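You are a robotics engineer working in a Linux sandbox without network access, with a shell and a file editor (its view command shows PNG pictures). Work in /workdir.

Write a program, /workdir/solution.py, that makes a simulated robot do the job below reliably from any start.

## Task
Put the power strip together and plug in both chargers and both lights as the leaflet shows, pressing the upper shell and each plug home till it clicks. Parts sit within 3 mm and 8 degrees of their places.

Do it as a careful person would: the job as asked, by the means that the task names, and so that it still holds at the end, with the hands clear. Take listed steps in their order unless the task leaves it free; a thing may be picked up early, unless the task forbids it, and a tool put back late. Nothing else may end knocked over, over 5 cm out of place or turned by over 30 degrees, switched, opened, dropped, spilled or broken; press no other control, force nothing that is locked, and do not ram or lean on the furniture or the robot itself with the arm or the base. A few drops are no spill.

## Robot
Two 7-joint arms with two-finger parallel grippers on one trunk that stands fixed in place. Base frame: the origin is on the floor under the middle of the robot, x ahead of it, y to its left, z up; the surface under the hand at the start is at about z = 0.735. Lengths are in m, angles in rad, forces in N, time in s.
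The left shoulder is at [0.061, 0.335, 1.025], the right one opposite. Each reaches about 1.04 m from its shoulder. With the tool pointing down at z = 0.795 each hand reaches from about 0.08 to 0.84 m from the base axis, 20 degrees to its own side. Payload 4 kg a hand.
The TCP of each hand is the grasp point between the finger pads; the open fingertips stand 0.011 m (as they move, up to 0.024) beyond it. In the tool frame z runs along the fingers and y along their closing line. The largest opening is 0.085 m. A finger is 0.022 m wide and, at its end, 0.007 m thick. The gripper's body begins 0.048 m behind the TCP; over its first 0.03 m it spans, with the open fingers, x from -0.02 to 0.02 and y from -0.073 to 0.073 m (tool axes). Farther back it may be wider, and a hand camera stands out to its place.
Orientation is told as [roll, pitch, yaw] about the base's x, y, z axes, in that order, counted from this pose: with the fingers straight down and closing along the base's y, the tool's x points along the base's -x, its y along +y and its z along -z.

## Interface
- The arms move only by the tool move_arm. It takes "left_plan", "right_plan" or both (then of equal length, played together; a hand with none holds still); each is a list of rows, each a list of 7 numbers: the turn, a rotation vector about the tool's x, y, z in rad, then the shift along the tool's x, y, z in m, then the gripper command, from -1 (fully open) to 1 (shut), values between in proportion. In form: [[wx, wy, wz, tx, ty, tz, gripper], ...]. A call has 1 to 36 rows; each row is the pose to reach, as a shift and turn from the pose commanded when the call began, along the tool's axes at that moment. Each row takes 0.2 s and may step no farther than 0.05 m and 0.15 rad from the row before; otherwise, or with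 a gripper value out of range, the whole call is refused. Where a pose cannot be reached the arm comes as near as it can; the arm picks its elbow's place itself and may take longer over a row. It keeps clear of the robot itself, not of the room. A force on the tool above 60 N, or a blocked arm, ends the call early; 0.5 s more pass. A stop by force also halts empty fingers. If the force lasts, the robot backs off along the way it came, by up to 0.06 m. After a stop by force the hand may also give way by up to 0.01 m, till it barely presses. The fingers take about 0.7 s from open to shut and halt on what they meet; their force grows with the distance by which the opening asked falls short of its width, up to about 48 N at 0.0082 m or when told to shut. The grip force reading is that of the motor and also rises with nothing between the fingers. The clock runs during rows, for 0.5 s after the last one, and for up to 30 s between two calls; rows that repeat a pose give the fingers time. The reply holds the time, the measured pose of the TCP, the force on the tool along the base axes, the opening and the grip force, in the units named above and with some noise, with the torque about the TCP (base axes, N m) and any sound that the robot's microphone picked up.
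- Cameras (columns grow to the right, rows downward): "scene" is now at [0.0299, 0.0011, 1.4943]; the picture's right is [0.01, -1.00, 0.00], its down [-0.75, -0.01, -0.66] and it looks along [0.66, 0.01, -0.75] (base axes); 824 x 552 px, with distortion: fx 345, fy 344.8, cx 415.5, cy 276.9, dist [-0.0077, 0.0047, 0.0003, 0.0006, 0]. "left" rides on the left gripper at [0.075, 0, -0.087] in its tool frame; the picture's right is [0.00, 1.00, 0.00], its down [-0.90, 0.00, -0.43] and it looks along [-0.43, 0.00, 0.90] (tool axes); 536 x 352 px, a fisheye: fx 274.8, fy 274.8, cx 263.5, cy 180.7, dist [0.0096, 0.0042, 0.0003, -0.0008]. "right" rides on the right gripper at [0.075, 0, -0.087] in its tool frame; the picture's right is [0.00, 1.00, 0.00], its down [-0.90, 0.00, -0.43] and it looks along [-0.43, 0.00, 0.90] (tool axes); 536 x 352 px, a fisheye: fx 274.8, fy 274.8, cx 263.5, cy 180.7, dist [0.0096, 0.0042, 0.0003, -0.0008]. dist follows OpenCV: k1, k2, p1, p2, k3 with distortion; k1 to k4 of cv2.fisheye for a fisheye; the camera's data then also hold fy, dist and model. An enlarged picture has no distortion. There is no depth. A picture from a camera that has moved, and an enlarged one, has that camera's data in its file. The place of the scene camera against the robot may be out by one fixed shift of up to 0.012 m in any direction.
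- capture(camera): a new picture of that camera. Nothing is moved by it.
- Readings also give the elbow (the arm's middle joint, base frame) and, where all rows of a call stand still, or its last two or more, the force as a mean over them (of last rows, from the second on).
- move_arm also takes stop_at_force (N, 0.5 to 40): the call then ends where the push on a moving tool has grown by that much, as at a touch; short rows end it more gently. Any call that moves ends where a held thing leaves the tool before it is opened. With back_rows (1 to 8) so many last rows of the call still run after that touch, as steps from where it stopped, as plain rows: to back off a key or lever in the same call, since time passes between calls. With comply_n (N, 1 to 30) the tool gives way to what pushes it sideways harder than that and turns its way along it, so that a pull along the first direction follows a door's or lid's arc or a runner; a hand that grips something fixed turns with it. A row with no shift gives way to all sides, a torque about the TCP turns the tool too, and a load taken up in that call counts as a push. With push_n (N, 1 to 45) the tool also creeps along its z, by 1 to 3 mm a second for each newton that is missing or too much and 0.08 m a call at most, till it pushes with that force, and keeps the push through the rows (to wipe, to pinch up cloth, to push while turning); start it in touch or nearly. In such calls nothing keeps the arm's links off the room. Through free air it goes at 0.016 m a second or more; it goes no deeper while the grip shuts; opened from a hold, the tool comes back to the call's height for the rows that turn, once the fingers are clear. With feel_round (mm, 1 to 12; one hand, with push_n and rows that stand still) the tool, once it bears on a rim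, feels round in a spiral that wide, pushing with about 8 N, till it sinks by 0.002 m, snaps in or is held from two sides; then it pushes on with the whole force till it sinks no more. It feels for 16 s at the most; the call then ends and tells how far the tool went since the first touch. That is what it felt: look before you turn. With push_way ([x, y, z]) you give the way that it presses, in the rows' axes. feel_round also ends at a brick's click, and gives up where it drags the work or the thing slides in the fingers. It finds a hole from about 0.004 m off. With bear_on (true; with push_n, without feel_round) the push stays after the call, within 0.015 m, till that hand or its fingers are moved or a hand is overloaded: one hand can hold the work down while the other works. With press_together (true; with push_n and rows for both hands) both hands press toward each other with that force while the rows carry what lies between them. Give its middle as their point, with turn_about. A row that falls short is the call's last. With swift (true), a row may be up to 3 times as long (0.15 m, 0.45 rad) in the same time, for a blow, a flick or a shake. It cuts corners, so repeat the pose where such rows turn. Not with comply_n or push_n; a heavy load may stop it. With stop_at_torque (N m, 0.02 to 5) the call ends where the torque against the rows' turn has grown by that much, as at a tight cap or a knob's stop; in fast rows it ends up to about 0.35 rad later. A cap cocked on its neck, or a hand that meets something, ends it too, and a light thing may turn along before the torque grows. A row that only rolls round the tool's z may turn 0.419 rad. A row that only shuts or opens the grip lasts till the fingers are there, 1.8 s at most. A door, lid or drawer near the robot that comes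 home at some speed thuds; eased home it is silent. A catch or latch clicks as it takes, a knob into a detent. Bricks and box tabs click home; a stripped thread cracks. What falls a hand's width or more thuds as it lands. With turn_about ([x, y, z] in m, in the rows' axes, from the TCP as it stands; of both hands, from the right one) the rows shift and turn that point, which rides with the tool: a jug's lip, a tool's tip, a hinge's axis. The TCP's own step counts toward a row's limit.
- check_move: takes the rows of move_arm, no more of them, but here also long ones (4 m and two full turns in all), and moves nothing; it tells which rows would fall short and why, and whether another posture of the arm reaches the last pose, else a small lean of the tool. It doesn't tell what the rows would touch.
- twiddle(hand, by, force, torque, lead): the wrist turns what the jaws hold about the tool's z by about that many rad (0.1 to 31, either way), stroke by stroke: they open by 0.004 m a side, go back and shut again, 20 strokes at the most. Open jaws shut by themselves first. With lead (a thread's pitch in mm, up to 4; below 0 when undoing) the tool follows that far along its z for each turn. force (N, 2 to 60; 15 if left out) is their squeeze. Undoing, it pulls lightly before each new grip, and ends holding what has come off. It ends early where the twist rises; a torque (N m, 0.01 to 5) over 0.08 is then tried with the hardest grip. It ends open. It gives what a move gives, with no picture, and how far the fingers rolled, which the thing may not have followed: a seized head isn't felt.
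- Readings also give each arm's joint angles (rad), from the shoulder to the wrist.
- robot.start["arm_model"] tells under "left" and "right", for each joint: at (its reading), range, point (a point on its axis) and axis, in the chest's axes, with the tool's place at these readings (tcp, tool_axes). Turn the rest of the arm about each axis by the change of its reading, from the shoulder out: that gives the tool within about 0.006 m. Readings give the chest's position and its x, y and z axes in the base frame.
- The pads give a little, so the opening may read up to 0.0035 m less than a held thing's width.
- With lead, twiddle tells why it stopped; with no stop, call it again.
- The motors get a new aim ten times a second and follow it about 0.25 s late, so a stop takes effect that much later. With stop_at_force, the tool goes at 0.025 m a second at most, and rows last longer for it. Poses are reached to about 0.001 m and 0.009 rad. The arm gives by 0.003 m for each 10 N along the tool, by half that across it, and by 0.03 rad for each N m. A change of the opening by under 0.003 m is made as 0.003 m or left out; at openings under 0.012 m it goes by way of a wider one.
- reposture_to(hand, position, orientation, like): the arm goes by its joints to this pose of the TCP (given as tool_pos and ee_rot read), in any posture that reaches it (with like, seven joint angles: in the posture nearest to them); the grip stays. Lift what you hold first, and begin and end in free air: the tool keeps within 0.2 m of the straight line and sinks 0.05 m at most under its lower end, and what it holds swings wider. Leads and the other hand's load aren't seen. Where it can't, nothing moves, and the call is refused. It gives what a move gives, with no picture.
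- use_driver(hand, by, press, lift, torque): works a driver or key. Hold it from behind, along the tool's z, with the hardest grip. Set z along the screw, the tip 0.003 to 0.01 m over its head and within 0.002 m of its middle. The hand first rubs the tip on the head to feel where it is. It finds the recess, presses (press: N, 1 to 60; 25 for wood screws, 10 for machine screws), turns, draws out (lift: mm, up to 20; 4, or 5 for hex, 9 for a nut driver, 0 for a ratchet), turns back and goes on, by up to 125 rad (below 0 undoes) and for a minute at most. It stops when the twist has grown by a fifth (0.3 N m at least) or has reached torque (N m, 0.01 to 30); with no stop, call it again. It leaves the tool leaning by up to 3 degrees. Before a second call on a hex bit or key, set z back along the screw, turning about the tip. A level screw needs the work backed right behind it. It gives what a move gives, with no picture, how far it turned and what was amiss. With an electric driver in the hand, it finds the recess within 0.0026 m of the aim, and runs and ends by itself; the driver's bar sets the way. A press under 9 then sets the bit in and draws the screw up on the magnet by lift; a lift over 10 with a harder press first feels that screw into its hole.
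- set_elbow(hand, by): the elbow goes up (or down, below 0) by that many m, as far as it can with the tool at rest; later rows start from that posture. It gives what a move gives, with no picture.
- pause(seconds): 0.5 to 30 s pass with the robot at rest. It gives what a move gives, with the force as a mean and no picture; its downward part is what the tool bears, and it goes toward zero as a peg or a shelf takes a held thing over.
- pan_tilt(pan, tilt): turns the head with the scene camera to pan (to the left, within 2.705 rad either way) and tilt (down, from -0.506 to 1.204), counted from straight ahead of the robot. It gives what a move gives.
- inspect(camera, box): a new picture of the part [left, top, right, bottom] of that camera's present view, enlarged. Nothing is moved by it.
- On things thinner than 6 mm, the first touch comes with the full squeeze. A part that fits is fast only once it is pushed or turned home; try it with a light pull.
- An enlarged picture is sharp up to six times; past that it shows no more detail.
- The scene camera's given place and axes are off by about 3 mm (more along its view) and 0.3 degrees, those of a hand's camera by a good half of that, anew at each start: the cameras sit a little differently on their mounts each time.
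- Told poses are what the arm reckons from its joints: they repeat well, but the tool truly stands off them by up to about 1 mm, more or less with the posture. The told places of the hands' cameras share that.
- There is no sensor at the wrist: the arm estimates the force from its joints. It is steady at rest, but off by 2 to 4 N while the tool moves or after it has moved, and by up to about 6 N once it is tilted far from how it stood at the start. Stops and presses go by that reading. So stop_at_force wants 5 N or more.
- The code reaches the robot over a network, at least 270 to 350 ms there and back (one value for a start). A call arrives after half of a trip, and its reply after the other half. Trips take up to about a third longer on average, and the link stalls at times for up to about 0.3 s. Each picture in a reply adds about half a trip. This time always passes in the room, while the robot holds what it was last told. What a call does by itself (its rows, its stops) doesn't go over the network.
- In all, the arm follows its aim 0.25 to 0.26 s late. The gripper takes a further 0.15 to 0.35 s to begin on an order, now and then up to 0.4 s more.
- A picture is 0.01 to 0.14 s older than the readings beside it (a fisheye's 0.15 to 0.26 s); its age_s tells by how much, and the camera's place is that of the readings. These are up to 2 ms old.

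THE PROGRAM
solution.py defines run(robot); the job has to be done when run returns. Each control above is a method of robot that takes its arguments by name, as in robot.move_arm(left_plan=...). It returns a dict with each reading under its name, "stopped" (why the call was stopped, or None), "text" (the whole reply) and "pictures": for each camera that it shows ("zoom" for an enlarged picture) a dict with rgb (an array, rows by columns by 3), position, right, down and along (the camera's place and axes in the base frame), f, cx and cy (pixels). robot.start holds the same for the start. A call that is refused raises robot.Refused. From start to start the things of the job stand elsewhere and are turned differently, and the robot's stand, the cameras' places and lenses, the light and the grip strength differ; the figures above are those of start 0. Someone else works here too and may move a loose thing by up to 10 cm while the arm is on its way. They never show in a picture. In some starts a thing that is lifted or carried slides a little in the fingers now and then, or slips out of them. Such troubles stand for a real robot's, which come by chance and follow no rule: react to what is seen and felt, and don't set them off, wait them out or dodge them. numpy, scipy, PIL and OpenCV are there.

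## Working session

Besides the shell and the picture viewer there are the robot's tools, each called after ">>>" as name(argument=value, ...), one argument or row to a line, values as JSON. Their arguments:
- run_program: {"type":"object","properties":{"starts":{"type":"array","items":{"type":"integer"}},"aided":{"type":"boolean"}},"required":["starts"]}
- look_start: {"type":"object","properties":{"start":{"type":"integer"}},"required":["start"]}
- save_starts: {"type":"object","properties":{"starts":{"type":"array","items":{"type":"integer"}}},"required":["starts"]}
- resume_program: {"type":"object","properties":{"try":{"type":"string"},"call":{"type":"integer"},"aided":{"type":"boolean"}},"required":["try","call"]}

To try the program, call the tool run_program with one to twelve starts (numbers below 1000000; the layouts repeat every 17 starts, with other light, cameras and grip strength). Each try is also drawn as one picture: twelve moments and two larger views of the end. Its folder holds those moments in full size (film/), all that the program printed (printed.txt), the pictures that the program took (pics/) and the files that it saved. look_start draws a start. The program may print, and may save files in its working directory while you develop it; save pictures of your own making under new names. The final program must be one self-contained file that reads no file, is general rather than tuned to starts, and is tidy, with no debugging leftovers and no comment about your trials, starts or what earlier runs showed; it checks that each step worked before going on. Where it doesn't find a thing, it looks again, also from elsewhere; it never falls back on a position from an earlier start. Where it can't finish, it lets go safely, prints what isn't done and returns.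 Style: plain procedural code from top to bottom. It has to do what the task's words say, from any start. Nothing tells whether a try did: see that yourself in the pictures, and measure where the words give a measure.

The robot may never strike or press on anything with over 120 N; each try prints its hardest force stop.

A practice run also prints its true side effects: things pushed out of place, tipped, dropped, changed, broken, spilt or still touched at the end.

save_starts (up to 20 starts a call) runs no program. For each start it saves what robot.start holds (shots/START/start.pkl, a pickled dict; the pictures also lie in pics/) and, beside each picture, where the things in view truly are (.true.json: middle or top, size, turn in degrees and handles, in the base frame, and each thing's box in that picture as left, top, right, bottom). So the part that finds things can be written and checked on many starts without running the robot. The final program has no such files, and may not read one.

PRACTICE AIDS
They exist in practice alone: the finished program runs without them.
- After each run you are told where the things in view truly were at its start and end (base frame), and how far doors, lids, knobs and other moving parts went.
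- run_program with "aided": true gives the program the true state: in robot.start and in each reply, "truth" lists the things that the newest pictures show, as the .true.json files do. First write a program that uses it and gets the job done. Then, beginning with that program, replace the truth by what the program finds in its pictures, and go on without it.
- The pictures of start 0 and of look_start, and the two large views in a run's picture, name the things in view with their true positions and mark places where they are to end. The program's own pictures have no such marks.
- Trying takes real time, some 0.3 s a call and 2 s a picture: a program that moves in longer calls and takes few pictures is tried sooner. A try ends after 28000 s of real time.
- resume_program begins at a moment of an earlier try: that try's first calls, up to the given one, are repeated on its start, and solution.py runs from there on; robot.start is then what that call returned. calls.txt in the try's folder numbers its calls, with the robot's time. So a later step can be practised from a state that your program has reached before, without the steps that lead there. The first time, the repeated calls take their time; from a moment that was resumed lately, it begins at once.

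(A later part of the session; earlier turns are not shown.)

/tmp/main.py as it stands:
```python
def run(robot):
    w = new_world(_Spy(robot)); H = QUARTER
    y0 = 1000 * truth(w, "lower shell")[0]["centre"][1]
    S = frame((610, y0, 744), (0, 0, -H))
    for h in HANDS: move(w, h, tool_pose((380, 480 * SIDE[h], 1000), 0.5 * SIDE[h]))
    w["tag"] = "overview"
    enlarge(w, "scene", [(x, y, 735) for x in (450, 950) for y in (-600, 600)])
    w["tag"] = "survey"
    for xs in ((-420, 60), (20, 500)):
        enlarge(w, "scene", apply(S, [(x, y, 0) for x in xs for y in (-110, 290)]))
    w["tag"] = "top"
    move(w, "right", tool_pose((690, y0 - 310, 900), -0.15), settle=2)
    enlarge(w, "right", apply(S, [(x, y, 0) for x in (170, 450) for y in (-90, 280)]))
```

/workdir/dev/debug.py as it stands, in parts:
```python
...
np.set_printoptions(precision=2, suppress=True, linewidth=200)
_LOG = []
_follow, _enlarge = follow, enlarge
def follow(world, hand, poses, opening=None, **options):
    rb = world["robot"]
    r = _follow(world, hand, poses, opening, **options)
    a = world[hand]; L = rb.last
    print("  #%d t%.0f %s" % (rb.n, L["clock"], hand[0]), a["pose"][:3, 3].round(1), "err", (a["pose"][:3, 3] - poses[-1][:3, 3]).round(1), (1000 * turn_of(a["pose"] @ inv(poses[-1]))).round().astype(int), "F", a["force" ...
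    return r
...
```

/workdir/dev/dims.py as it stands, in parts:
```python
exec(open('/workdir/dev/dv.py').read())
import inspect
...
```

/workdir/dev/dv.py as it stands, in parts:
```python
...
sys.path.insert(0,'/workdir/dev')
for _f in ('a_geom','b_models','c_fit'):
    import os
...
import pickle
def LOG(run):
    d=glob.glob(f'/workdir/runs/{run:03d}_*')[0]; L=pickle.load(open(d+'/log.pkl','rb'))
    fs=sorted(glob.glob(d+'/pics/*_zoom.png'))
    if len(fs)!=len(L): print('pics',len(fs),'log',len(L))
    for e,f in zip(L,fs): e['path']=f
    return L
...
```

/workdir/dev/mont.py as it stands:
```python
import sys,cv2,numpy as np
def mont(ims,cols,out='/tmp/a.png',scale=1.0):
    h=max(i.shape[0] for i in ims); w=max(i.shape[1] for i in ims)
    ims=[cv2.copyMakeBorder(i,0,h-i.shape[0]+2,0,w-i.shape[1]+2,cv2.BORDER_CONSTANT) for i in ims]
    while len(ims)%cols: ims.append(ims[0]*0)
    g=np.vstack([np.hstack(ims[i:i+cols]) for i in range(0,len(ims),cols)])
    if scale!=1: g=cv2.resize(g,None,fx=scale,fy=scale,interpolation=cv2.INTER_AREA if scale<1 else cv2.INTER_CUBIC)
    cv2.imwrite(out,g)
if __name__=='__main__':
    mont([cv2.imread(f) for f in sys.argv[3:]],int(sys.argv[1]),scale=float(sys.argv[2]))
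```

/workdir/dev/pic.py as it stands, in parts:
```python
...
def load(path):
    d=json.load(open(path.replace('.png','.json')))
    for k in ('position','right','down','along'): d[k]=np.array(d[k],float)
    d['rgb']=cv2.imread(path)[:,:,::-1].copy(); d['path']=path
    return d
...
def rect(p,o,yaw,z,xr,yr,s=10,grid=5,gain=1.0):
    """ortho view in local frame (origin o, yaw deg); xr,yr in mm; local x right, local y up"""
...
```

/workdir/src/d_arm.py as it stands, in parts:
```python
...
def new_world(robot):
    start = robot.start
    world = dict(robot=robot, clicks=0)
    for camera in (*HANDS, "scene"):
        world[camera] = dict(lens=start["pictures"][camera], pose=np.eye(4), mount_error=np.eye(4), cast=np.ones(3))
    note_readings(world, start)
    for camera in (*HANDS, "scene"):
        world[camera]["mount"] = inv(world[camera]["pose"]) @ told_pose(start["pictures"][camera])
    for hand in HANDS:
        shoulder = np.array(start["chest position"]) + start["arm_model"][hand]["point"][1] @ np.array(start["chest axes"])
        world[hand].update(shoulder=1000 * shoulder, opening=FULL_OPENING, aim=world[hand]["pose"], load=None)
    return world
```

```bash
cd /workdir && python3 - <<'E'
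s=open('dev/debug.py').read()
s=s.replace('_LOG = []','''_LOG = []
def dbg(*a):
    with open("log.txt", "a") as f: print(*a, file=f)''').replace('    print("  #','    dbg("  #')
open('dev/debug.py','w').write(s)
import pickle,numpy as np
np.set_printoptions(precision=2,suppress=True,linewidth=170)
for i in range(17):
    d=pickle.load(open(f'shots/{i}/start.pkl','rb'))
    print(i,np.array(d['left_joint angles']),np.array(d['right_joint angles']),np.array(d['left_tool_pos']),np.array(d['left_ee_rot']),np.array(d['right_tool_pos']),np.array(d['right_ee_rot']))
for h in ('left','right'):
  for k,v in d['arm_model'][h].items(): print(h,k,v)
E
cat src/a_geom.py src/b_models.py src/c_fit.py src/d_arm.py dev/debug.py /tmp/main.py > solution.py
```

```text
0 [ 0.16  0.35 -0.49  1.44  0.17  1.39  2.49] [-0.4   0.56 -1.1   1.41  0.5   1.47  2.45] [0.44 0.12 1.06] [ 0.  0. -0.] [ 0.5  -0.22  1.05] [ 0.  0. -0.]
1 [-0.15  0.33 -0.46  1.49  0.14  1.36  2.83] [ 0.17  0.4  -0.54  1.41  0.21  1.39  2.43] [0.48 0.26 1.05] [ 0. -0.  0.] [ 0.45 -0.1   1.05] [ 0.  0. -0.]
2 [-0.19  0.42 -0.61  1.55  0.25  1.25  2.69] [-0.4   0.61 -1.05  1.56  0.54  1.29  2.41] [0.49 0.23 1.  ] [-0. -0.  0.] [ 0.5  -0.22  0.98] [ 0. -0. -0.]
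3 [ 2.42 -0.82  1.45  1.59  0.81  1.65  2.2 ] [ 0.13  0.57 -0.53  1.23  0.28  1.42  2.51] [0.47 0.27 1.04] [-0.  0.  0.] [ 0.53 -0.12  1.02] [ 0. -0.  0.]
4 [ 0.62  0.41  1.04  1.42 -0.35  1.51 -2.74] [ 0.24  0.37 -0.43  1.4   0.15  1.41  2.48] [0.5  0.35 1.08] [0. 0. 0.] [ 0.45 -0.11  1.06] [-0.  0.  0.]
5 [-0.56  0.68 -1.24  1.48  0.65  1.44  2.45] [ 0.11  0.35 -0.56  1.37  0.19  1.47  2.47] [0.51 0.27 1.01] [ 0. -0. -0.] [ 0.44 -0.12  1.08] [ 0.  0. -0.]
6 [-0.49  0.69 -1.28  1.54  0.67  1.41  2.31] [-0.38  0.55 -0.97  1.55  0.47  1.29  2.48] [0.49 0.23 1.  ] [ 0.  0. -0.] [ 0.49 -0.23  0.99] [-0.  0. -0.]
7 [-0.65  0.71 -1.36  1.51  0.7   1.48  2.42] [-0.3   0.56 -0.96  1.45  0.46  1.37  2.46] [0.5  0.29 1.01] [ 0. -0. -0.] [ 0.5  -0.2   1.02] [ 0. -0. -0.]
8 [-0.61  0.79 -1.29  1.41  0.76  1.49  2.49] [-0.37  0.57 -1.09  1.42  0.5   1.45  2.44] [0.54 0.31 0.99] [0. 0. 0.] [ 0.5  -0.21  1.04] [ 0. -0.  0.]
9 [-0.61  0.5  -1.18  1.52  0.46  1.43  2.55] [-0.23  0.56 -0.89  1.41  0.43  1.38  2.47] [0.47 0.27 1.05] [ 0. -0.  0.] [ 0.51 -0.19  1.02] [0. 0. 0.]
10 [ 2.34 -0.79  1.47  1.65  0.78  1.59  2.24] [-0.13  0.33 -0.76  1.54  0.23  1.37  2.49] [0.46 0.28 1.03] [0. 0. 0.] [ 0.43 -0.16  1.05] [0. 0. 0.]
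11 [-0.45  0.59 -1.2   1.41  0.55  1.51  2.41] [-0.17  0.58 -0.83  1.44  0.43  1.31  2.45] [0.49 0.22 1.05] [0. 0. 0.] [ 0.51 -0.18  0.99] [0. 0. 0.]
12 [ 2.42 -0.86  1.47  1.66  0.86  1.59  2.15] [-0.55  0.1   0.19  1.7  -0.02  1.35 -2.4 ] [0.48 0.26 1.01] [0. 0. 0.] [ 0.32 -0.56  1.06] [0. 0. 0.]
13 [ 0.07  0.27 -0.47  1.46  0.12  1.44  2.6 ] [-0.34  0.56 -0.97  1.5   0.47  1.33  2.47] [0.43 0.16 1.08] [ 0.  0. -0.] [ 0.5  -0.22  1.  ] [0. 0. 0.]
14 [-0.55  0.45 -1.04  1.57  0.4   1.35  2.61] [-0.41  0.6  -1.06  1.55  0.53  1.31  2.42] [0.47 0.27 1.03] [0. 0. 0.] [ 0.5  -0.22  0.99] [ 0. -0. -0.]
15 [-0.12  0.5  -0.64  1.49  0.3   1.25  2.58] [-0.11  0.59 -0.76  1.44  0.41  1.28  2.46] [0.51 0.2  0.99] [ 0. -0. -0.] [ 0.52 -0.17  0.98] [ 0.  0. -0.]
16 [-0.26  0.47 -0.72  1.59  0.33  1.21  2.62] [-0.56  0.59 -1.27  1.47  0.56  1.49  2.43] [0.49 0.23 0.98] [0. 0. 0.] [ 0.48 -0.25  1.05] [ 0.  0. -0.]
left at [-0.25831, 0.47141, -0.72065, 1.58581, 0.32707, 1.20812, 2.61538]
left range [[-3.05433, 3.05433], [-2.19911, 2.19911], [-3.05433, 3.05433], [0.03491, 2.53073], [-3.05433, 3.05433], [-2.04204, 2.04204], [-3.05433, 3.05433]]
left point [[0.06, 0.33, -0.1284], [0.0586, 0.3352, 0.0], [0.1494, 0.3658, 0.1874], [0.2393, 0.3846, 0.3768], [0.4056, 0.2813, 0.3048], [0.4912, 0.2315, 0.2673], [0.4912, 0.2315, 0.0998]]
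left axis [[0.0, 0.0, -1.0], [-0.2555, 0.9668, 0.0], [0.439, 0.116, 0.891], [0.3764, 0.8767, -0.2996], [0.8092, -0.4686, -0.3545], [0.5014, 0.8652, 0.0009], [0.0007, 0.0006, -1.0]]
left slides [False, False, False, False, False, False, False]
left tcp [0.4913, 0.2316, -0.0422]
left tool_axes [[-1.0, -0.0011, -0.0007], [-0.0011, 1.0, 0.0006], [0.0007, 0.0006, -1.0]]
right at [-0.56043, 0.58626, -1.27409, 1.47253, 0.55938, 1.49086, 2.43281]
right range [[-3.05433, 3.05433], [-2.19911, 2.19911], [-3.05433, 3.05433], [0.03491, 2.53073], [-3.05433, 3.05433], [-2.04204, 2.04204], [-3.05433, 3.05433]]
right point [[0.06, -0.33, -0.1284], [0.0571, -0.3346, 0.0], [0.1523, -0.4018, 0.1753], [0.2476, -0.4594, 0.3539], [0.4021, -0.32, 0.3407], [0.4822, -0.2512, 0.3323], [0.4822, -0.251, 0.1649]]
right axis [[0.0, 0.0, 1.0], [0.5315, 0.847, 0.0], [-0.4686, 0.2941, -0.833], [-0.5193, 0.6711, 0.529], [-0.7572, -0.6484, 0.0793], [-0.6504, 0.7596, 0.0], [-0.0004, -0.0004, 1.0]]
right slides [False, False, False, False, False, False, False]
right tcp [0.4822, -0.2509, 0.0228]
right tool_axes [[-1.0, 0.0007, -0.0004], [0.0007, 1.0, 0.0004], [0.0004, 0.0004, -1.0]]
```

>>> run_program(
  starts=[9,10,11,12,13,14,15,16],
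  aided=true,
)

```text
start 9: the program ran to its end; ended at 9 s after 7 calls; force stops 0; side effects: none; picture: runs/008_start9/film.png
truly, at the start (base frame, m): brass contact bar middle [0.715, 0.055, 0.751], turned -90.0 degrees; brass contact bar middle [0.775, 0.055, 0.751], turned -90.0 degrees; overload breaker middle [0.58, 0.295, 0.76], turned -84.0 degrees; rocker module middle [0.59, 0.23, 0.761], turned -95.0 degrees; charging module middle [0.67, 0.285, 0.759], turned -86.0 degrees; socket insert middle [0.76, 0.28, 0.759], turned -87.0 degrees; socket insert middle [0.75, 0.2, 0.759], turned -96.0 degrees; socket insert middle [0.61, -0.175, 0.759], turned -82.0 degrees; upper shell middle [0.67, 0.365, 0.759], turned 0.0 degrees; green travel charger middle [0.654, -0.279, 0.756], turned 32.0 degrees; pink travel charger middle [0.793, -0.368, 0.747], turned -106.0 degrees; orange night light middle [0.81, -0.274, 0.759], turned 50.0 degrees; purple stick lamp middle [0.75, -0.095, 0.777], turned -90.0 degrees; lower shell middle [0.61, 0.04, 0.75], turned -90.0 degrees; blue work board middle [0.67, 0.04, 0.748], turned -90.0 degrees
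truly, at the end (base frame, m): brass contact bar middle [0.715, 0.055, 0.751], turned -90.0 degrees; brass contact bar middle [0.775, 0.055, 0.751], turned -90.0 degrees; overload breaker middle [0.58, 0.295, 0.76], turned -84.0 degrees; rocker module middle [0.59, 0.23, 0.761], turned -95.0 degrees; charging module middle [0.67, 0.285, 0.759], turned -86.0 degrees; socket insert middle [0.76, 0.28, 0.759], turned -87.0 degrees; socket insert middle [0.75, 0.2, 0.759], turned -96.0 degrees; socket insert middle [0.61, -0.175, 0.759], turned -82.0 degrees; upper shell middle [0.67, 0.365, 0.759], turned 0.0 degrees; green travel charger middle [0.654, -0.279, 0.756], turned 32.0 degrees; pink travel charger middle [0.793, -0.368, 0.747], turned -106.0 degrees; orange night light middle [0.81, -0.274, 0.759], turned 50.0 degrees; purple stick lamp middle [0.75, -0.095, 0.777], turned -90.0 degrees; blue work board middle [0.67, 0.04, 0.748], turned -90.0 degrees; lower shell middle [0.61, 0.04, 0.75], turned -90.0 degrees; power strip leaflet middle [0.945, 0.04, 0.868], turned -90.0 degrees

start 10: the program ran to its end; ended at 10 s after 7 calls; force stops 0; side effects: none; picture: runs/008_start10/film.png
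truly, at the start (base frame, m): brass contact bar middle [0.715, 0.105, 0.751], turned -90.0 degrees; brass contact bar middle [0.775, 0.105, 0.751], turned -90.0 degrees; overload breaker middle [0.58, 0.345, 0.76], turned -84.0 degrees; rocker module middle [0.59, 0.28, 0.761], turned -95.0 degrees; charging module middle [0.67, 0.335, 0.759], turned -86.0 degrees; socket insert middle [0.76, 0.33, 0.759], turned -87.0 degrees; socket insert middle [0.75, 0.25, 0.759], turned -96.0 degrees; socket insert middle [0.646, -0.279, 0.759], turned -123.0 degrees; upper shell middle [0.67, 0.415, 0.759], turned 0.0 degrees; green travel charger middle [0.792, -0.252, 0.756], turned -100.0 degrees; pink travel charger middle [0.616, -0.209, 0.756], turned -99.0 degrees; orange night light middle [0.736, -0.269, 0.759], turned -69.0 degrees; purple stick lamp middle [0.75, -0.045, 0.777], turned -90.0 degrees; lower shell middle [0.61, 0.09, 0.75], turned -90.0 degrees; blue work board middle [0.67, 0.09, 0.748], turned -90.0 degrees
truly, at the end (base frame, m): brass contact bar middle [0.715, 0.105, 0.751], turned -90.0 degrees; brass contact bar middle [0.775, 0.105, 0.751], turned -90.0 degrees; overload breaker middle [0.58, 0.345, 0.76], turned -84.0 degrees; rocker module middle [0.59, 0.28, 0.761], turned -95.0 degrees; charging module middle [0.67, 0.335, 0.759], turned -86.0 degrees; socket insert middle [0.76, 0.33, 0.759], turned -87.0 degrees; socket insert middle [0.75, 0.25, 0.759], turned -96.0 degrees; socket insert middle [0.646, -0.279, 0.759], turned -123.0 degrees; upper shell middle [0.67, 0.415, 0.759], turned 0.0 degrees; green travel charger middle [0.792, -0.252, 0.756], turned -100.0 degrees; pink travel charger middle [0.616, -0.209, 0.756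], turned -99.0 degrees; orange night light middle [0.736, -0.269, 0.759], turned -69.0 degrees; purple stick lamp middle [0.75, -0.045, 0.777], turned -90.0 degrees; blue work board middle [0.67, 0.09, 0.748], turned -90.0 degrees; lower shell middle [0.61, 0.09, 0.75], turned -90.0 degrees; power strip leaflet middle [0.947, 0.075, 0.868], turned -90.0 degrees

start 11: the program ran to its end; ended at 11 s after 7 calls; force stops 0; side effects: none; picture: runs/008_start11/film.png
truly, at the start (base frame, m): brass contact bar middle [0.715, 0.055, 0.751], turned -90.0 degrees; brass contact bar middle [0.775, 0.055, 0.751], turned -90.0 degrees; overload breaker middle [0.58, 0.295, 0.76], turned -84.0 degrees; rocker module middle [0.59, 0.23, 0.761], turned -95.0 degrees; charging module middle [0.67, 0.285, 0.759], turned -86.0 degrees; socket insert middle [0.76, 0.28, 0.759], turned -87.0 degrees; socket insert middle [0.75, 0.2, 0.759], turned -96.0 degrees; socket insert middle [0.576, -0.252, 0.759], turned 119.0 degrees; upper shell middle [0.67, 0.365, 0.759], turned 0.0 degrees; green travel charger middle [0.765, -0.359, 0.747], turned -137.0 degrees; pink travel charger middle [0.847, -0.243, 0.747], turned -78.0 degrees; orange night light middle [0.646, -0.307, 0.759], turned -112.0 degrees; purple stick lamp middle [0.75, -0.095, 0.777], turned -90.0 degrees; lower shell middle [0.61, 0.04, 0.75], turned -90.0 degrees; blue work board middle [0.67, 0.04, 0.748], turned -90.0 degrees
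truly, at the end (base frame, m): brass contact bar middle [0.715, 0.055, 0.751], turned -90.0 degrees; brass contact bar middle [0.775, 0.055, 0.751], turned -90.0 degrees; overload breaker middle [0.58, 0.295, 0.76], turned -84.0 degrees; rocker module middle [0.59, 0.23, 0.761], turned -95.0 degrees; charging module middle [0.67, 0.285, 0.759], turned -86.0 degrees; socket insert middle [0.76, 0.28, 0.759], turned -87.0 degrees; socket insert middle [0.75, 0.2, 0.759], turned -96.0 degrees; socket insert middle [0.576, -0.252, 0.759], turned 119.0 degrees; upper shell middle [0.67, 0.365, 0.759], turned 0.0 degrees; green travel charger middle [0.765, -0.359, 0.747], turned -137.0 degrees; pink travel charger middle [0.847, -0.243, 0.747], turned -78.0 degrees; orange night light middle [0.646, -0.307, 0.759], turned -112.0 degrees; purple stick lamp middle [0.75, -0.095, 0.777], turned -90.0 degrees; blue work board middle [0.67, 0.04, 0.748], turned -90.0 degrees; lower shell middle [0.61, 0.04, 0.75], turned -90.0 degrees; power strip leaflet middle [0.945, 0.04, 0.868], turned -90.0 degrees

start 12: the program ran to its end; ended at 18 s after 8 calls; force stops 0; side effects: none; picture: runs/008_start12/film.png
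truly, at the start (base frame, m): brass contact bar middle [0.715, 0.055, 0.751], turned -90.0 degrees; brass contact bar middle [0.775, 0.055, 0.751], turned -90.0 degrees; overload breaker middle [0.58, 0.295, 0.76], turned -84.0 degrees; rocker module middle [0.59, 0.23, 0.761], turned -95.0 degrees; charging module middle [0.67, 0.285, 0.759], turned -86.0 degrees; socket insert middle [0.76, 0.28, 0.759], turned -87.0 degrees; socket insert middle [0.75, 0.2, 0.759], turned -96.0 degrees; socket insert middle [0.66, -0.314, 0.759], turned -82.0 degrees; upper shell middle [0.67, 0.365, 0.759], turned 0.0 degrees; green travel charger middle [0.796, -0.244, 0.756], turned -95.0 degrees; pink travel charger middle [0.714, -0.311, 0.756], turned -50.0 degrees; orange night light middle [0.668, -0.231, 0.759], turned 5.0 degrees; purple stick lamp middle [0.75, -0.095, 0.777], turned -90.0 degrees; lower shell middle [0.61, 0.04, 0.75], turned -90.0 degrees; blue work board middle [0.67, 0.04, 0.748], turned -90.0 degrees
truly, at the end (base frame, m): brass contact bar middle [0.715, 0.055, 0.751], turned -90.0 degrees; brass contact bar middle [0.775, 0.055, 0.751], turned -90.0 degrees; overload breaker middle [0.58, 0.295, 0.76], turned -84.0 degrees; rocker module middle [0.59, 0.23, 0.761], turned -95.0 degrees; charging module middle [0.67, 0.285, 0.759], turned -86.0 degrees; socket insert middle [0.76, 0.28, 0.759], turned -87.0 degrees; socket insert middle [0.75, 0.2, 0.759], turned -96.0 degrees; socket insert middle [0.66, -0.314, 0.759], turned -82.0 degrees; upper shell middle [0.67, 0.365, 0.759], turned 0.0 degrees; green travel charger middle [0.796, -0.244, 0.756], turned -95.0 degrees; pink travel charger middle [0.714, -0.311, 0.756], turned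 -50.0 degrees; orange night light middle [0.668, -0.231, 0.759], turned 5.0 degrees; purple stick lamp middle [0.75, -0.095, 0.777], turned -90.0 degrees; blue work board middle [0.67, 0.04, 0.748], turned -90.0 degrees; lower shell middle [0.61, 0.04, 0.75], turned -90.0 degrees; power strip leaflet middle [0.945, 0.04, 0.868], turned -90.0 degrees

start 13: the program ran to its end; ended at 12 s after 7 calls; force stops 0; side effects: none; picture: runs/008_start13/film.png
truly, at the start (base frame, m): brass contact bar middle [0.715, 0.055, 0.751], turned -90.0 degrees; brass contact bar middle [0.775, 0.055, 0.751], turned -90.0 degrees; overload breaker middle [0.58, 0.295, 0.76], turned -84.0 degrees; rocker module middle [0.59, 0.23, 0.761], turned -95.0 degrees; charging module middle [0.67, 0.285, 0.759], turned -86.0 degrees; socket insert middle [0.76, 0.28, 0.759], turned -87.0 degrees; socket insert middle [0.75, 0.2, 0.759], turned -96.0 degrees; socket insert middle [0.626, -0.271, 0.759], turned 179.0 degrees; upper shell middle [0.67, 0.365, 0.759], turned 0.0 degrees; green travel charger middle [0.75, -0.22, 0.773], turned -90.0 degrees; pink travel charger middle [0.558, -0.235, 0.756], turned -58.0 degrees; orange night light middle [0.8, -0.254, 0.759], turned -163.0 degrees; purple stick lamp middle [0.75, -0.095, 0.777], turned -90.0 degrees; lower shell middle [0.61, 0.04, 0.75], turned -90.0 degrees; blue work board middle [0.67, 0.04, 0.748], turned -90.0 degrees
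truly, at the end (base frame, m): brass contact bar middle [0.715, 0.055, 0.751], turned -90.0 degrees; brass contact bar middle [0.775, 0.055, 0.751], turned -90.0 degrees; overload breaker middle [0.58, 0.295, 0.76], turned -84.0 degrees; rocker module middle [0.59, 0.23, 0.761], turned -95.0 degrees; charging module middle [0.67, 0.285, 0.759], turned -86.0 degrees; socket insert middle [0.76, 0.28, 0.759], turned -87.0 degrees; socket insert middle [0.75, 0.2, 0.759], turned -96.0 degrees; socket insert middle [0.626, -0.271, 0.759], turned 179.0 degrees; upper shell middle [0.67, 0.365, 0.759], turned 0.0 degrees; green travel charger middle [0.75, -0.22, 0.773], turned -90.0 degrees; pink travel charger middle [0.558, -0.235, 0.756], turned -58.0 degrees; orange night light middle [0.8, -0.254, 0.759], turned -163.0 degrees; purple stick lamp middle [0.75, -0.095, 0.777], turned -90.0 degrees; blue work board middle [0.67, 0.04, 0.748], turned -90.0 degrees; lower shell middle [0.61, 0.04, 0.75], turned -90.0 degrees; power strip leaflet middle [0.945, 0.04, 0.868], turned -90.0 degrees

start 14: the program ran to its end; ended at 10 s after 7 calls; force stops 0; side effects: none; picture: runs/008_start14/film.png
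truly, at the start (base frame, m): brass contact bar middle [0.715, 0.055, 0.751], turned -90.0 degrees; brass contact bar middle [0.775, 0.055, 0.751], turned -90.0 degrees; overload breaker middle [0.58, 0.295, 0.76], turned -84.0 degrees; rocker module middle [0.59, 0.23, 0.761], turned -95.0 degrees; charging module middle [0.67, 0.285, 0.759], turned -86.0 degrees; socket insert middle [0.76, 0.28, 0.759], turned -87.0 degrees; socket insert middle [0.75, 0.2, 0.759], turned -96.0 degrees; socket insert middle [0.532, -0.238, 0.759], turned -18.0 degrees; upper shell middle [0.67, 0.365, 0.759], turned 0.0 degrees; green travel charger middle [0.7, -0.255, 0.756], turned 37.0 degrees; pink travel charger middle [0.827, -0.264, 0.755], turned 0.0 degrees; orange night light middle [0.643, -0.28, 0.759], turned 123.0 degrees; purple stick lamp middle [0.75, -0.095, 0.777], turned -90.0 degrees; lower shell middle [0.61, 0.04, 0.75], turned -90.0 degrees; blue work board middle [0.67, 0.04, 0.748], turned -90.0 degrees
truly, at the end (base frame, m): brass contact bar middle [0.715, 0.055, 0.751], turned -90.0 degrees; brass contact bar middle [0.775, 0.055, 0.751], turned -90.0 degrees; overload breaker middle [0.58, 0.295, 0.76], turned -84.0 degrees; rocker module middle [0.59, 0.23, 0.761], turned -95.0 degrees; charging module middle [0.67, 0.285, 0.759], turned -86.0 degrees; socket insert middle [0.76, 0.28, 0.759], turned -87.0 degrees; socket insert middle [0.75, 0.2, 0.759], turned -96.0 degrees; socket insert middle [0.532, -0.238, 0.759], turned -18.0 degrees; upper shell middle [0.67, 0.365, 0.759], turned 0.0 degrees; green travel charger middle [0.7, -0.255, 0.756], turned 37.0 degrees; pink travel charger middle [0.827, -0.264, 0.755], turned 0.0 degrees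; orange night light middle [0.643, -0.28, 0.759], turned 123.0 degrees; purple stick lamp middle [0.75, -0.095, 0.777], turned -90.0 degrees; blue work board middle [0.67, 0.04, 0.748], turned -90.0 degrees; lower shell middle [0.61, 0.04, 0.75], turned -90.0 degrees; power strip leaflet middle [0.945, 0.04, 0.868], turned -90.0 degrees

start 15: the program ran to its end; ended at 12 s after 7 calls; force stops 0; side effects: none; picture: runs/008_start15/film.png
truly, at the start (base frame, m): brass contact bar middle [0.715, 0.055, 0.751], turned -90.0 degrees; brass contact bar middle [0.775, 0.055, 0.751], turned -90.0 degrees; overload breaker middle [0.58, 0.295, 0.76], turned -84.0 degrees; rocker module middle [0.59, 0.23, 0.761], turned -95.0 degrees; charging module middle [0.67, 0.285, 0.759], turned -86.0 degrees; socket insert middle [0.76, 0.28, 0.759], turned -87.0 degrees; socket insert middle [0.75, 0.2, 0.759], turned -96.0 degrees; socket insert middle [0.61, -0.175, 0.759], turned -82.0 degrees; upper shell middle [0.67, 0.365, 0.759], turned 0.0 degrees; green travel charger middle [0.552, -0.255, 0.756], turned -89.0 degrees; pink travel charger middle [0.604, -0.255, 0.756], turned 148.0 degrees; orange night light middle [0.852, -0.263, 0.75], turned -117.0 degrees; purple stick lamp middle [0.75, -0.095, 0.777], turned -90.0 degrees; lower shell middle [0.61, 0.04, 0.75], turned -90.0 degrees; blue work board middle [0.67, 0.04, 0.748], turned -90.0 degrees; teal pyjama shorts middle [0.735, 0.12, 0.635], its own corners (two of the hem, then the upper outer ends) [[0.497, 0.437, 0.639], [0.497, -0.198, 0.639], [0.977, -0.079, 0.639], [0.976, 0.314, 0.644]], the middle of its top edge [0.977, 0.12, 0.635], 100% lying open
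truly, at the end (base frame, m): brass contact bar middle [0.715, 0.055, 0.751], turned -90.0 degrees; brass contact bar middle [0.775, 0.055, 0.751], turned -90.0 degrees; overload breaker middle [0.58, 0.295, 0.76], turned -84.0 degrees; rocker module middle [0.59, 0.23, 0.761], turned -95.0 degrees; charging module middle [0.67, 0.285, 0.759], turned -86.0 degrees; socket insert middle [0.76, 0.28, 0.759], turned -87.0 degrees; socket insert middle [0.75, 0.2, 0.759], turned -96.0 degrees; socket insert middle [0.61, -0.175, 0.759], turned -82.0 degrees; upper shell middle [0.67, 0.365, 0.759], turned 0.0 degrees; green travel charger middle [0.552, -0.255, 0.756], turned -89.0 degrees; pink travel charger middle [0.604, -0.255, 0.756], turned 148.0 degrees; orange night light middle [0.852, -0.263, 0.75], turned -117.0 degrees; purple stick lamp middle [0.75, -0.095, 0.777], turned -90.0 degrees; blue work board middle [0.67, 0.04, 0.748], turned -90.0 degrees; lower shell middle [0.61, 0.04, 0.75], turned -90.0 degrees; power strip leaflet middle [0.945, 0.04, 0.868], turned -90.0 degrees

start 16: the program ran to its end; ended at 12 s after 7 calls; force stops 0; side effects: none; picture: runs/008_start16/film.png
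truly, at the start (base frame, m): brass contact bar middle [0.715, 0.005, 0.751], turned -90.0 degrees; brass contact bar middle [0.775, 0.005, 0.751], turned -90.0 degrees; overload breaker middle [0.58, 0.245, 0.76], turned -84.0 degrees; rocker module middle [0.59, 0.18, 0.761], turned -95.0 degrees; charging module middle [0.67, 0.235, 0.759], turned -86.0 degrees; socket insert middle [0.76, 0.23, 0.759], turned -87.0 degrees; socket insert middle [0.75, 0.15, 0.759], turned -96.0 degrees; socket insert middle [0.675, -0.369, 0.759], turned -139.0 degrees; upper shell middle [0.67, 0.315, 0.759], turned 0.0 degrees; green travel charger middle [0.656, -0.31, 0.756], turned -39.0 degrees; pink travel charger middle [0.769, -0.42, 0.747], turned 99.0 degrees; orange night light middle [0.799, -0.32, 0.759], turned -97.0 degrees; purple stick lamp middle [0.75, -0.145, 0.777], turned -90.0 degrees; lower shell middle [0.61, -0.01, 0.75], turned -90.0 degrees; blue work board middle [0.67, -0.01, 0.748], turned -90.0 degrees
truly, at the end (base frame, m): brass contact bar middle [0.715, 0.005, 0.751], turned -90.0 degrees; brass contact bar middle [0.775, 0.005, 0.751], turned -90.0 degrees; overload breaker middle [0.58, 0.245, 0.76], turned -84.0 degrees; rocker module middle [0.59, 0.18, 0.761], turned -95.0 degrees; charging module middle [0.67, 0.235, 0.759], turned -86.0 degrees; socket insert middle [0.76, 0.23, 0.759], turned -87.0 degrees; socket insert middle [0.75, 0.15, 0.759], turned -96.0 degrees; socket insert middle [0.675, -0.369, 0.759], turned -139.0 degrees; upper shell middle [0.67, 0.315, 0.759], turned 0.0 degrees; green travel charger middle [0.656, -0.31, 0.756], turned -39.0 degrees; pink travel charger middle [0.769, -0.42, 0.747], turned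 99.0 degrees; orange night light middle [0.799, -0.32, 0.759], turned -97.0 degrees; purple stick lamp middle [0.75, -0.145, 0.777], turned -90.0 degrees; blue work board middle [0.67, -0.01, 0.748], turned -90.0 degrees; lower shell middle [0.61, -0.01, 0.75], turned -90.0 degrees; power strip leaflet middle [0.945, -0.01, 0.868], turned -90.0 degrees
```

```bash
cd /workdir
python3 - <<'E'
s=open('/workdir/dev/dv.py').read()
s=s.replace("def LOG(run):\n    d=glob.glob(f'/workdir/runs/{run:03d}_*')[0];","def LOG(run,start='*'):\n    d=glob.glob(f'/workdir/runs/{run:03d}_start{start}')[0];")
s=s.replace("for _f in ('a_geom','b_models','c_fit'):","for _f in ('a_geom','b_models','c_fit','d_arm','e_find','f_plan'):")
s+='''
def SV(start): return LOG(7 if start<9 else 8,start)
'''
open('/workdir/dev/dv.py','w').write(s)
E
cat > /tmp/t.py <<'E'
exec(open('/workdir/dev/dv.py').read())
mont([cv2.imread(SV(s)[i]['path']) for s in (5,8) for i in (0,1,2,3)],2,scale=0.85)
E
python3 /tmp/t.py
```

```text
(no output)
```

View /tmp/a.png

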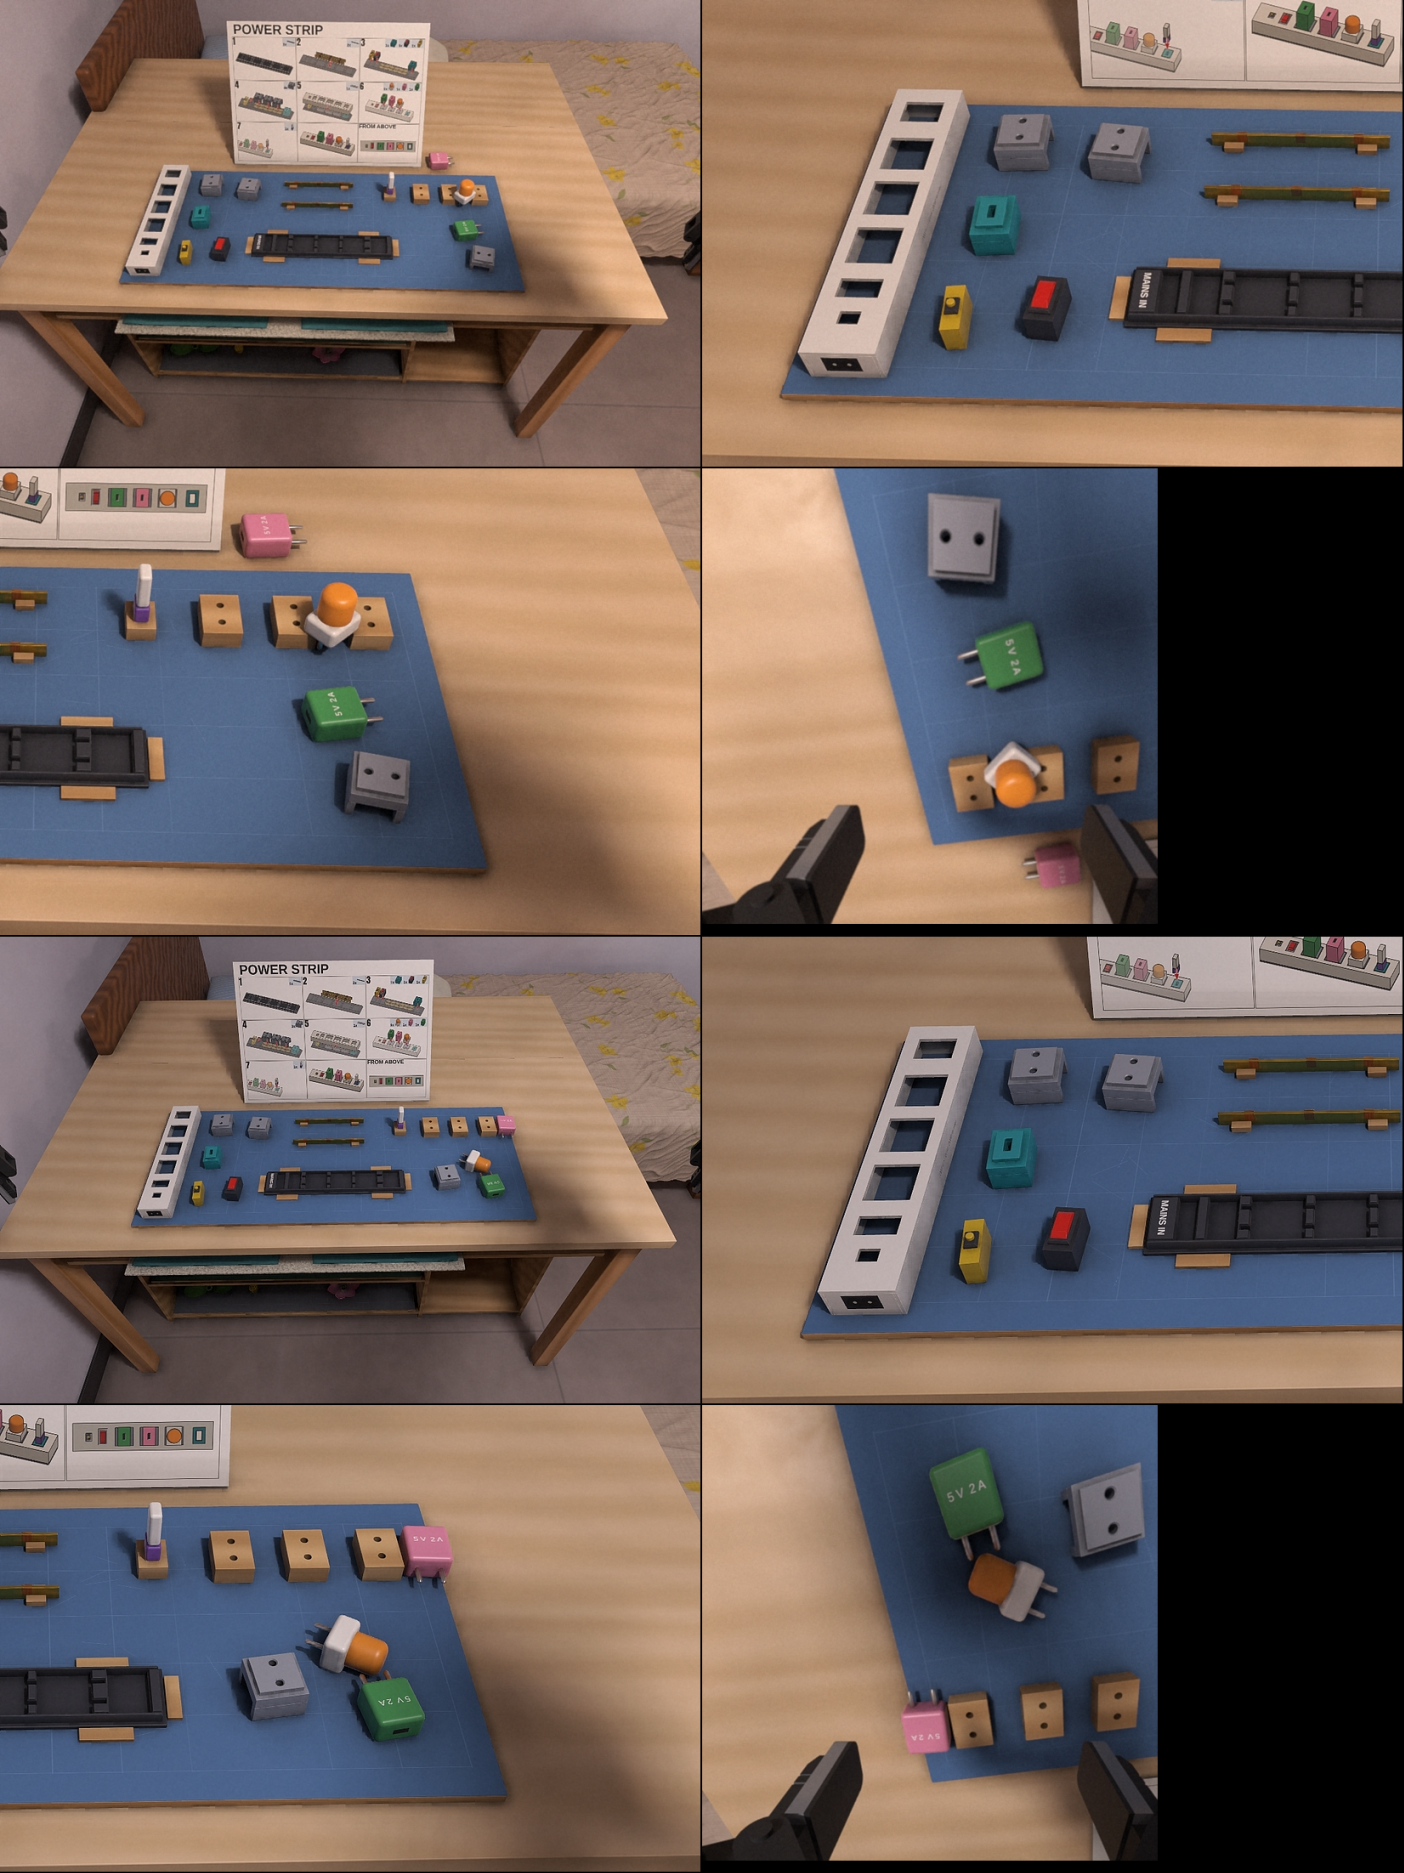

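```bash
cd /workdir && cat > /tmp/t.py <<'E'
exec(open('/workdir/dev/dv.py').read())
for s in range(17):
    L=SV(s); t=[t for t in L[0]['truth'] if 'leaflet' in t['name']]
    print(s,[(x['centre'],x['size'],x['yaw'],x['tilt'],x['foot_top_z']) for x in t],[t['centre'][1] for t in L[0]['truth'] if t['name']=='lower shell'])
print([t['name'] for t in L[0]['truth']])
# bar clips and leaflet
L=LOG(6)
from pic import rect,load
a=rect(load(L[7]['path']),(0.610,0.040),-90,0.749,(-100,70),(85,185),s=6,grid=10)
b=rect(load(SV(7)[1]['path']),(0.610,0.040),-90,0.749,(-100,70),(85,185),s=6,grid=10)
mont([a,b],1)
E
python3 /tmp/t.py
```

```text
0 [] []
1 [] []
2 [] []
3 [] []
4 [] []
5 [] []
6 [] []
7 [] []
8 [] []
9 [] []
10 [] []
11 [] []
12 [] []
13 [] []
14 [] []
15 [] []
16 [] []
['brass contact bar', 'brass contact bar', 'overload breaker', 'rocker module', 'charging module', 'socket insert', 'socket insert', 'socket insert', 'upper shell', 'green travel charger', 'pink travel charger', 'orange night light', 'purple stick lamp']
```

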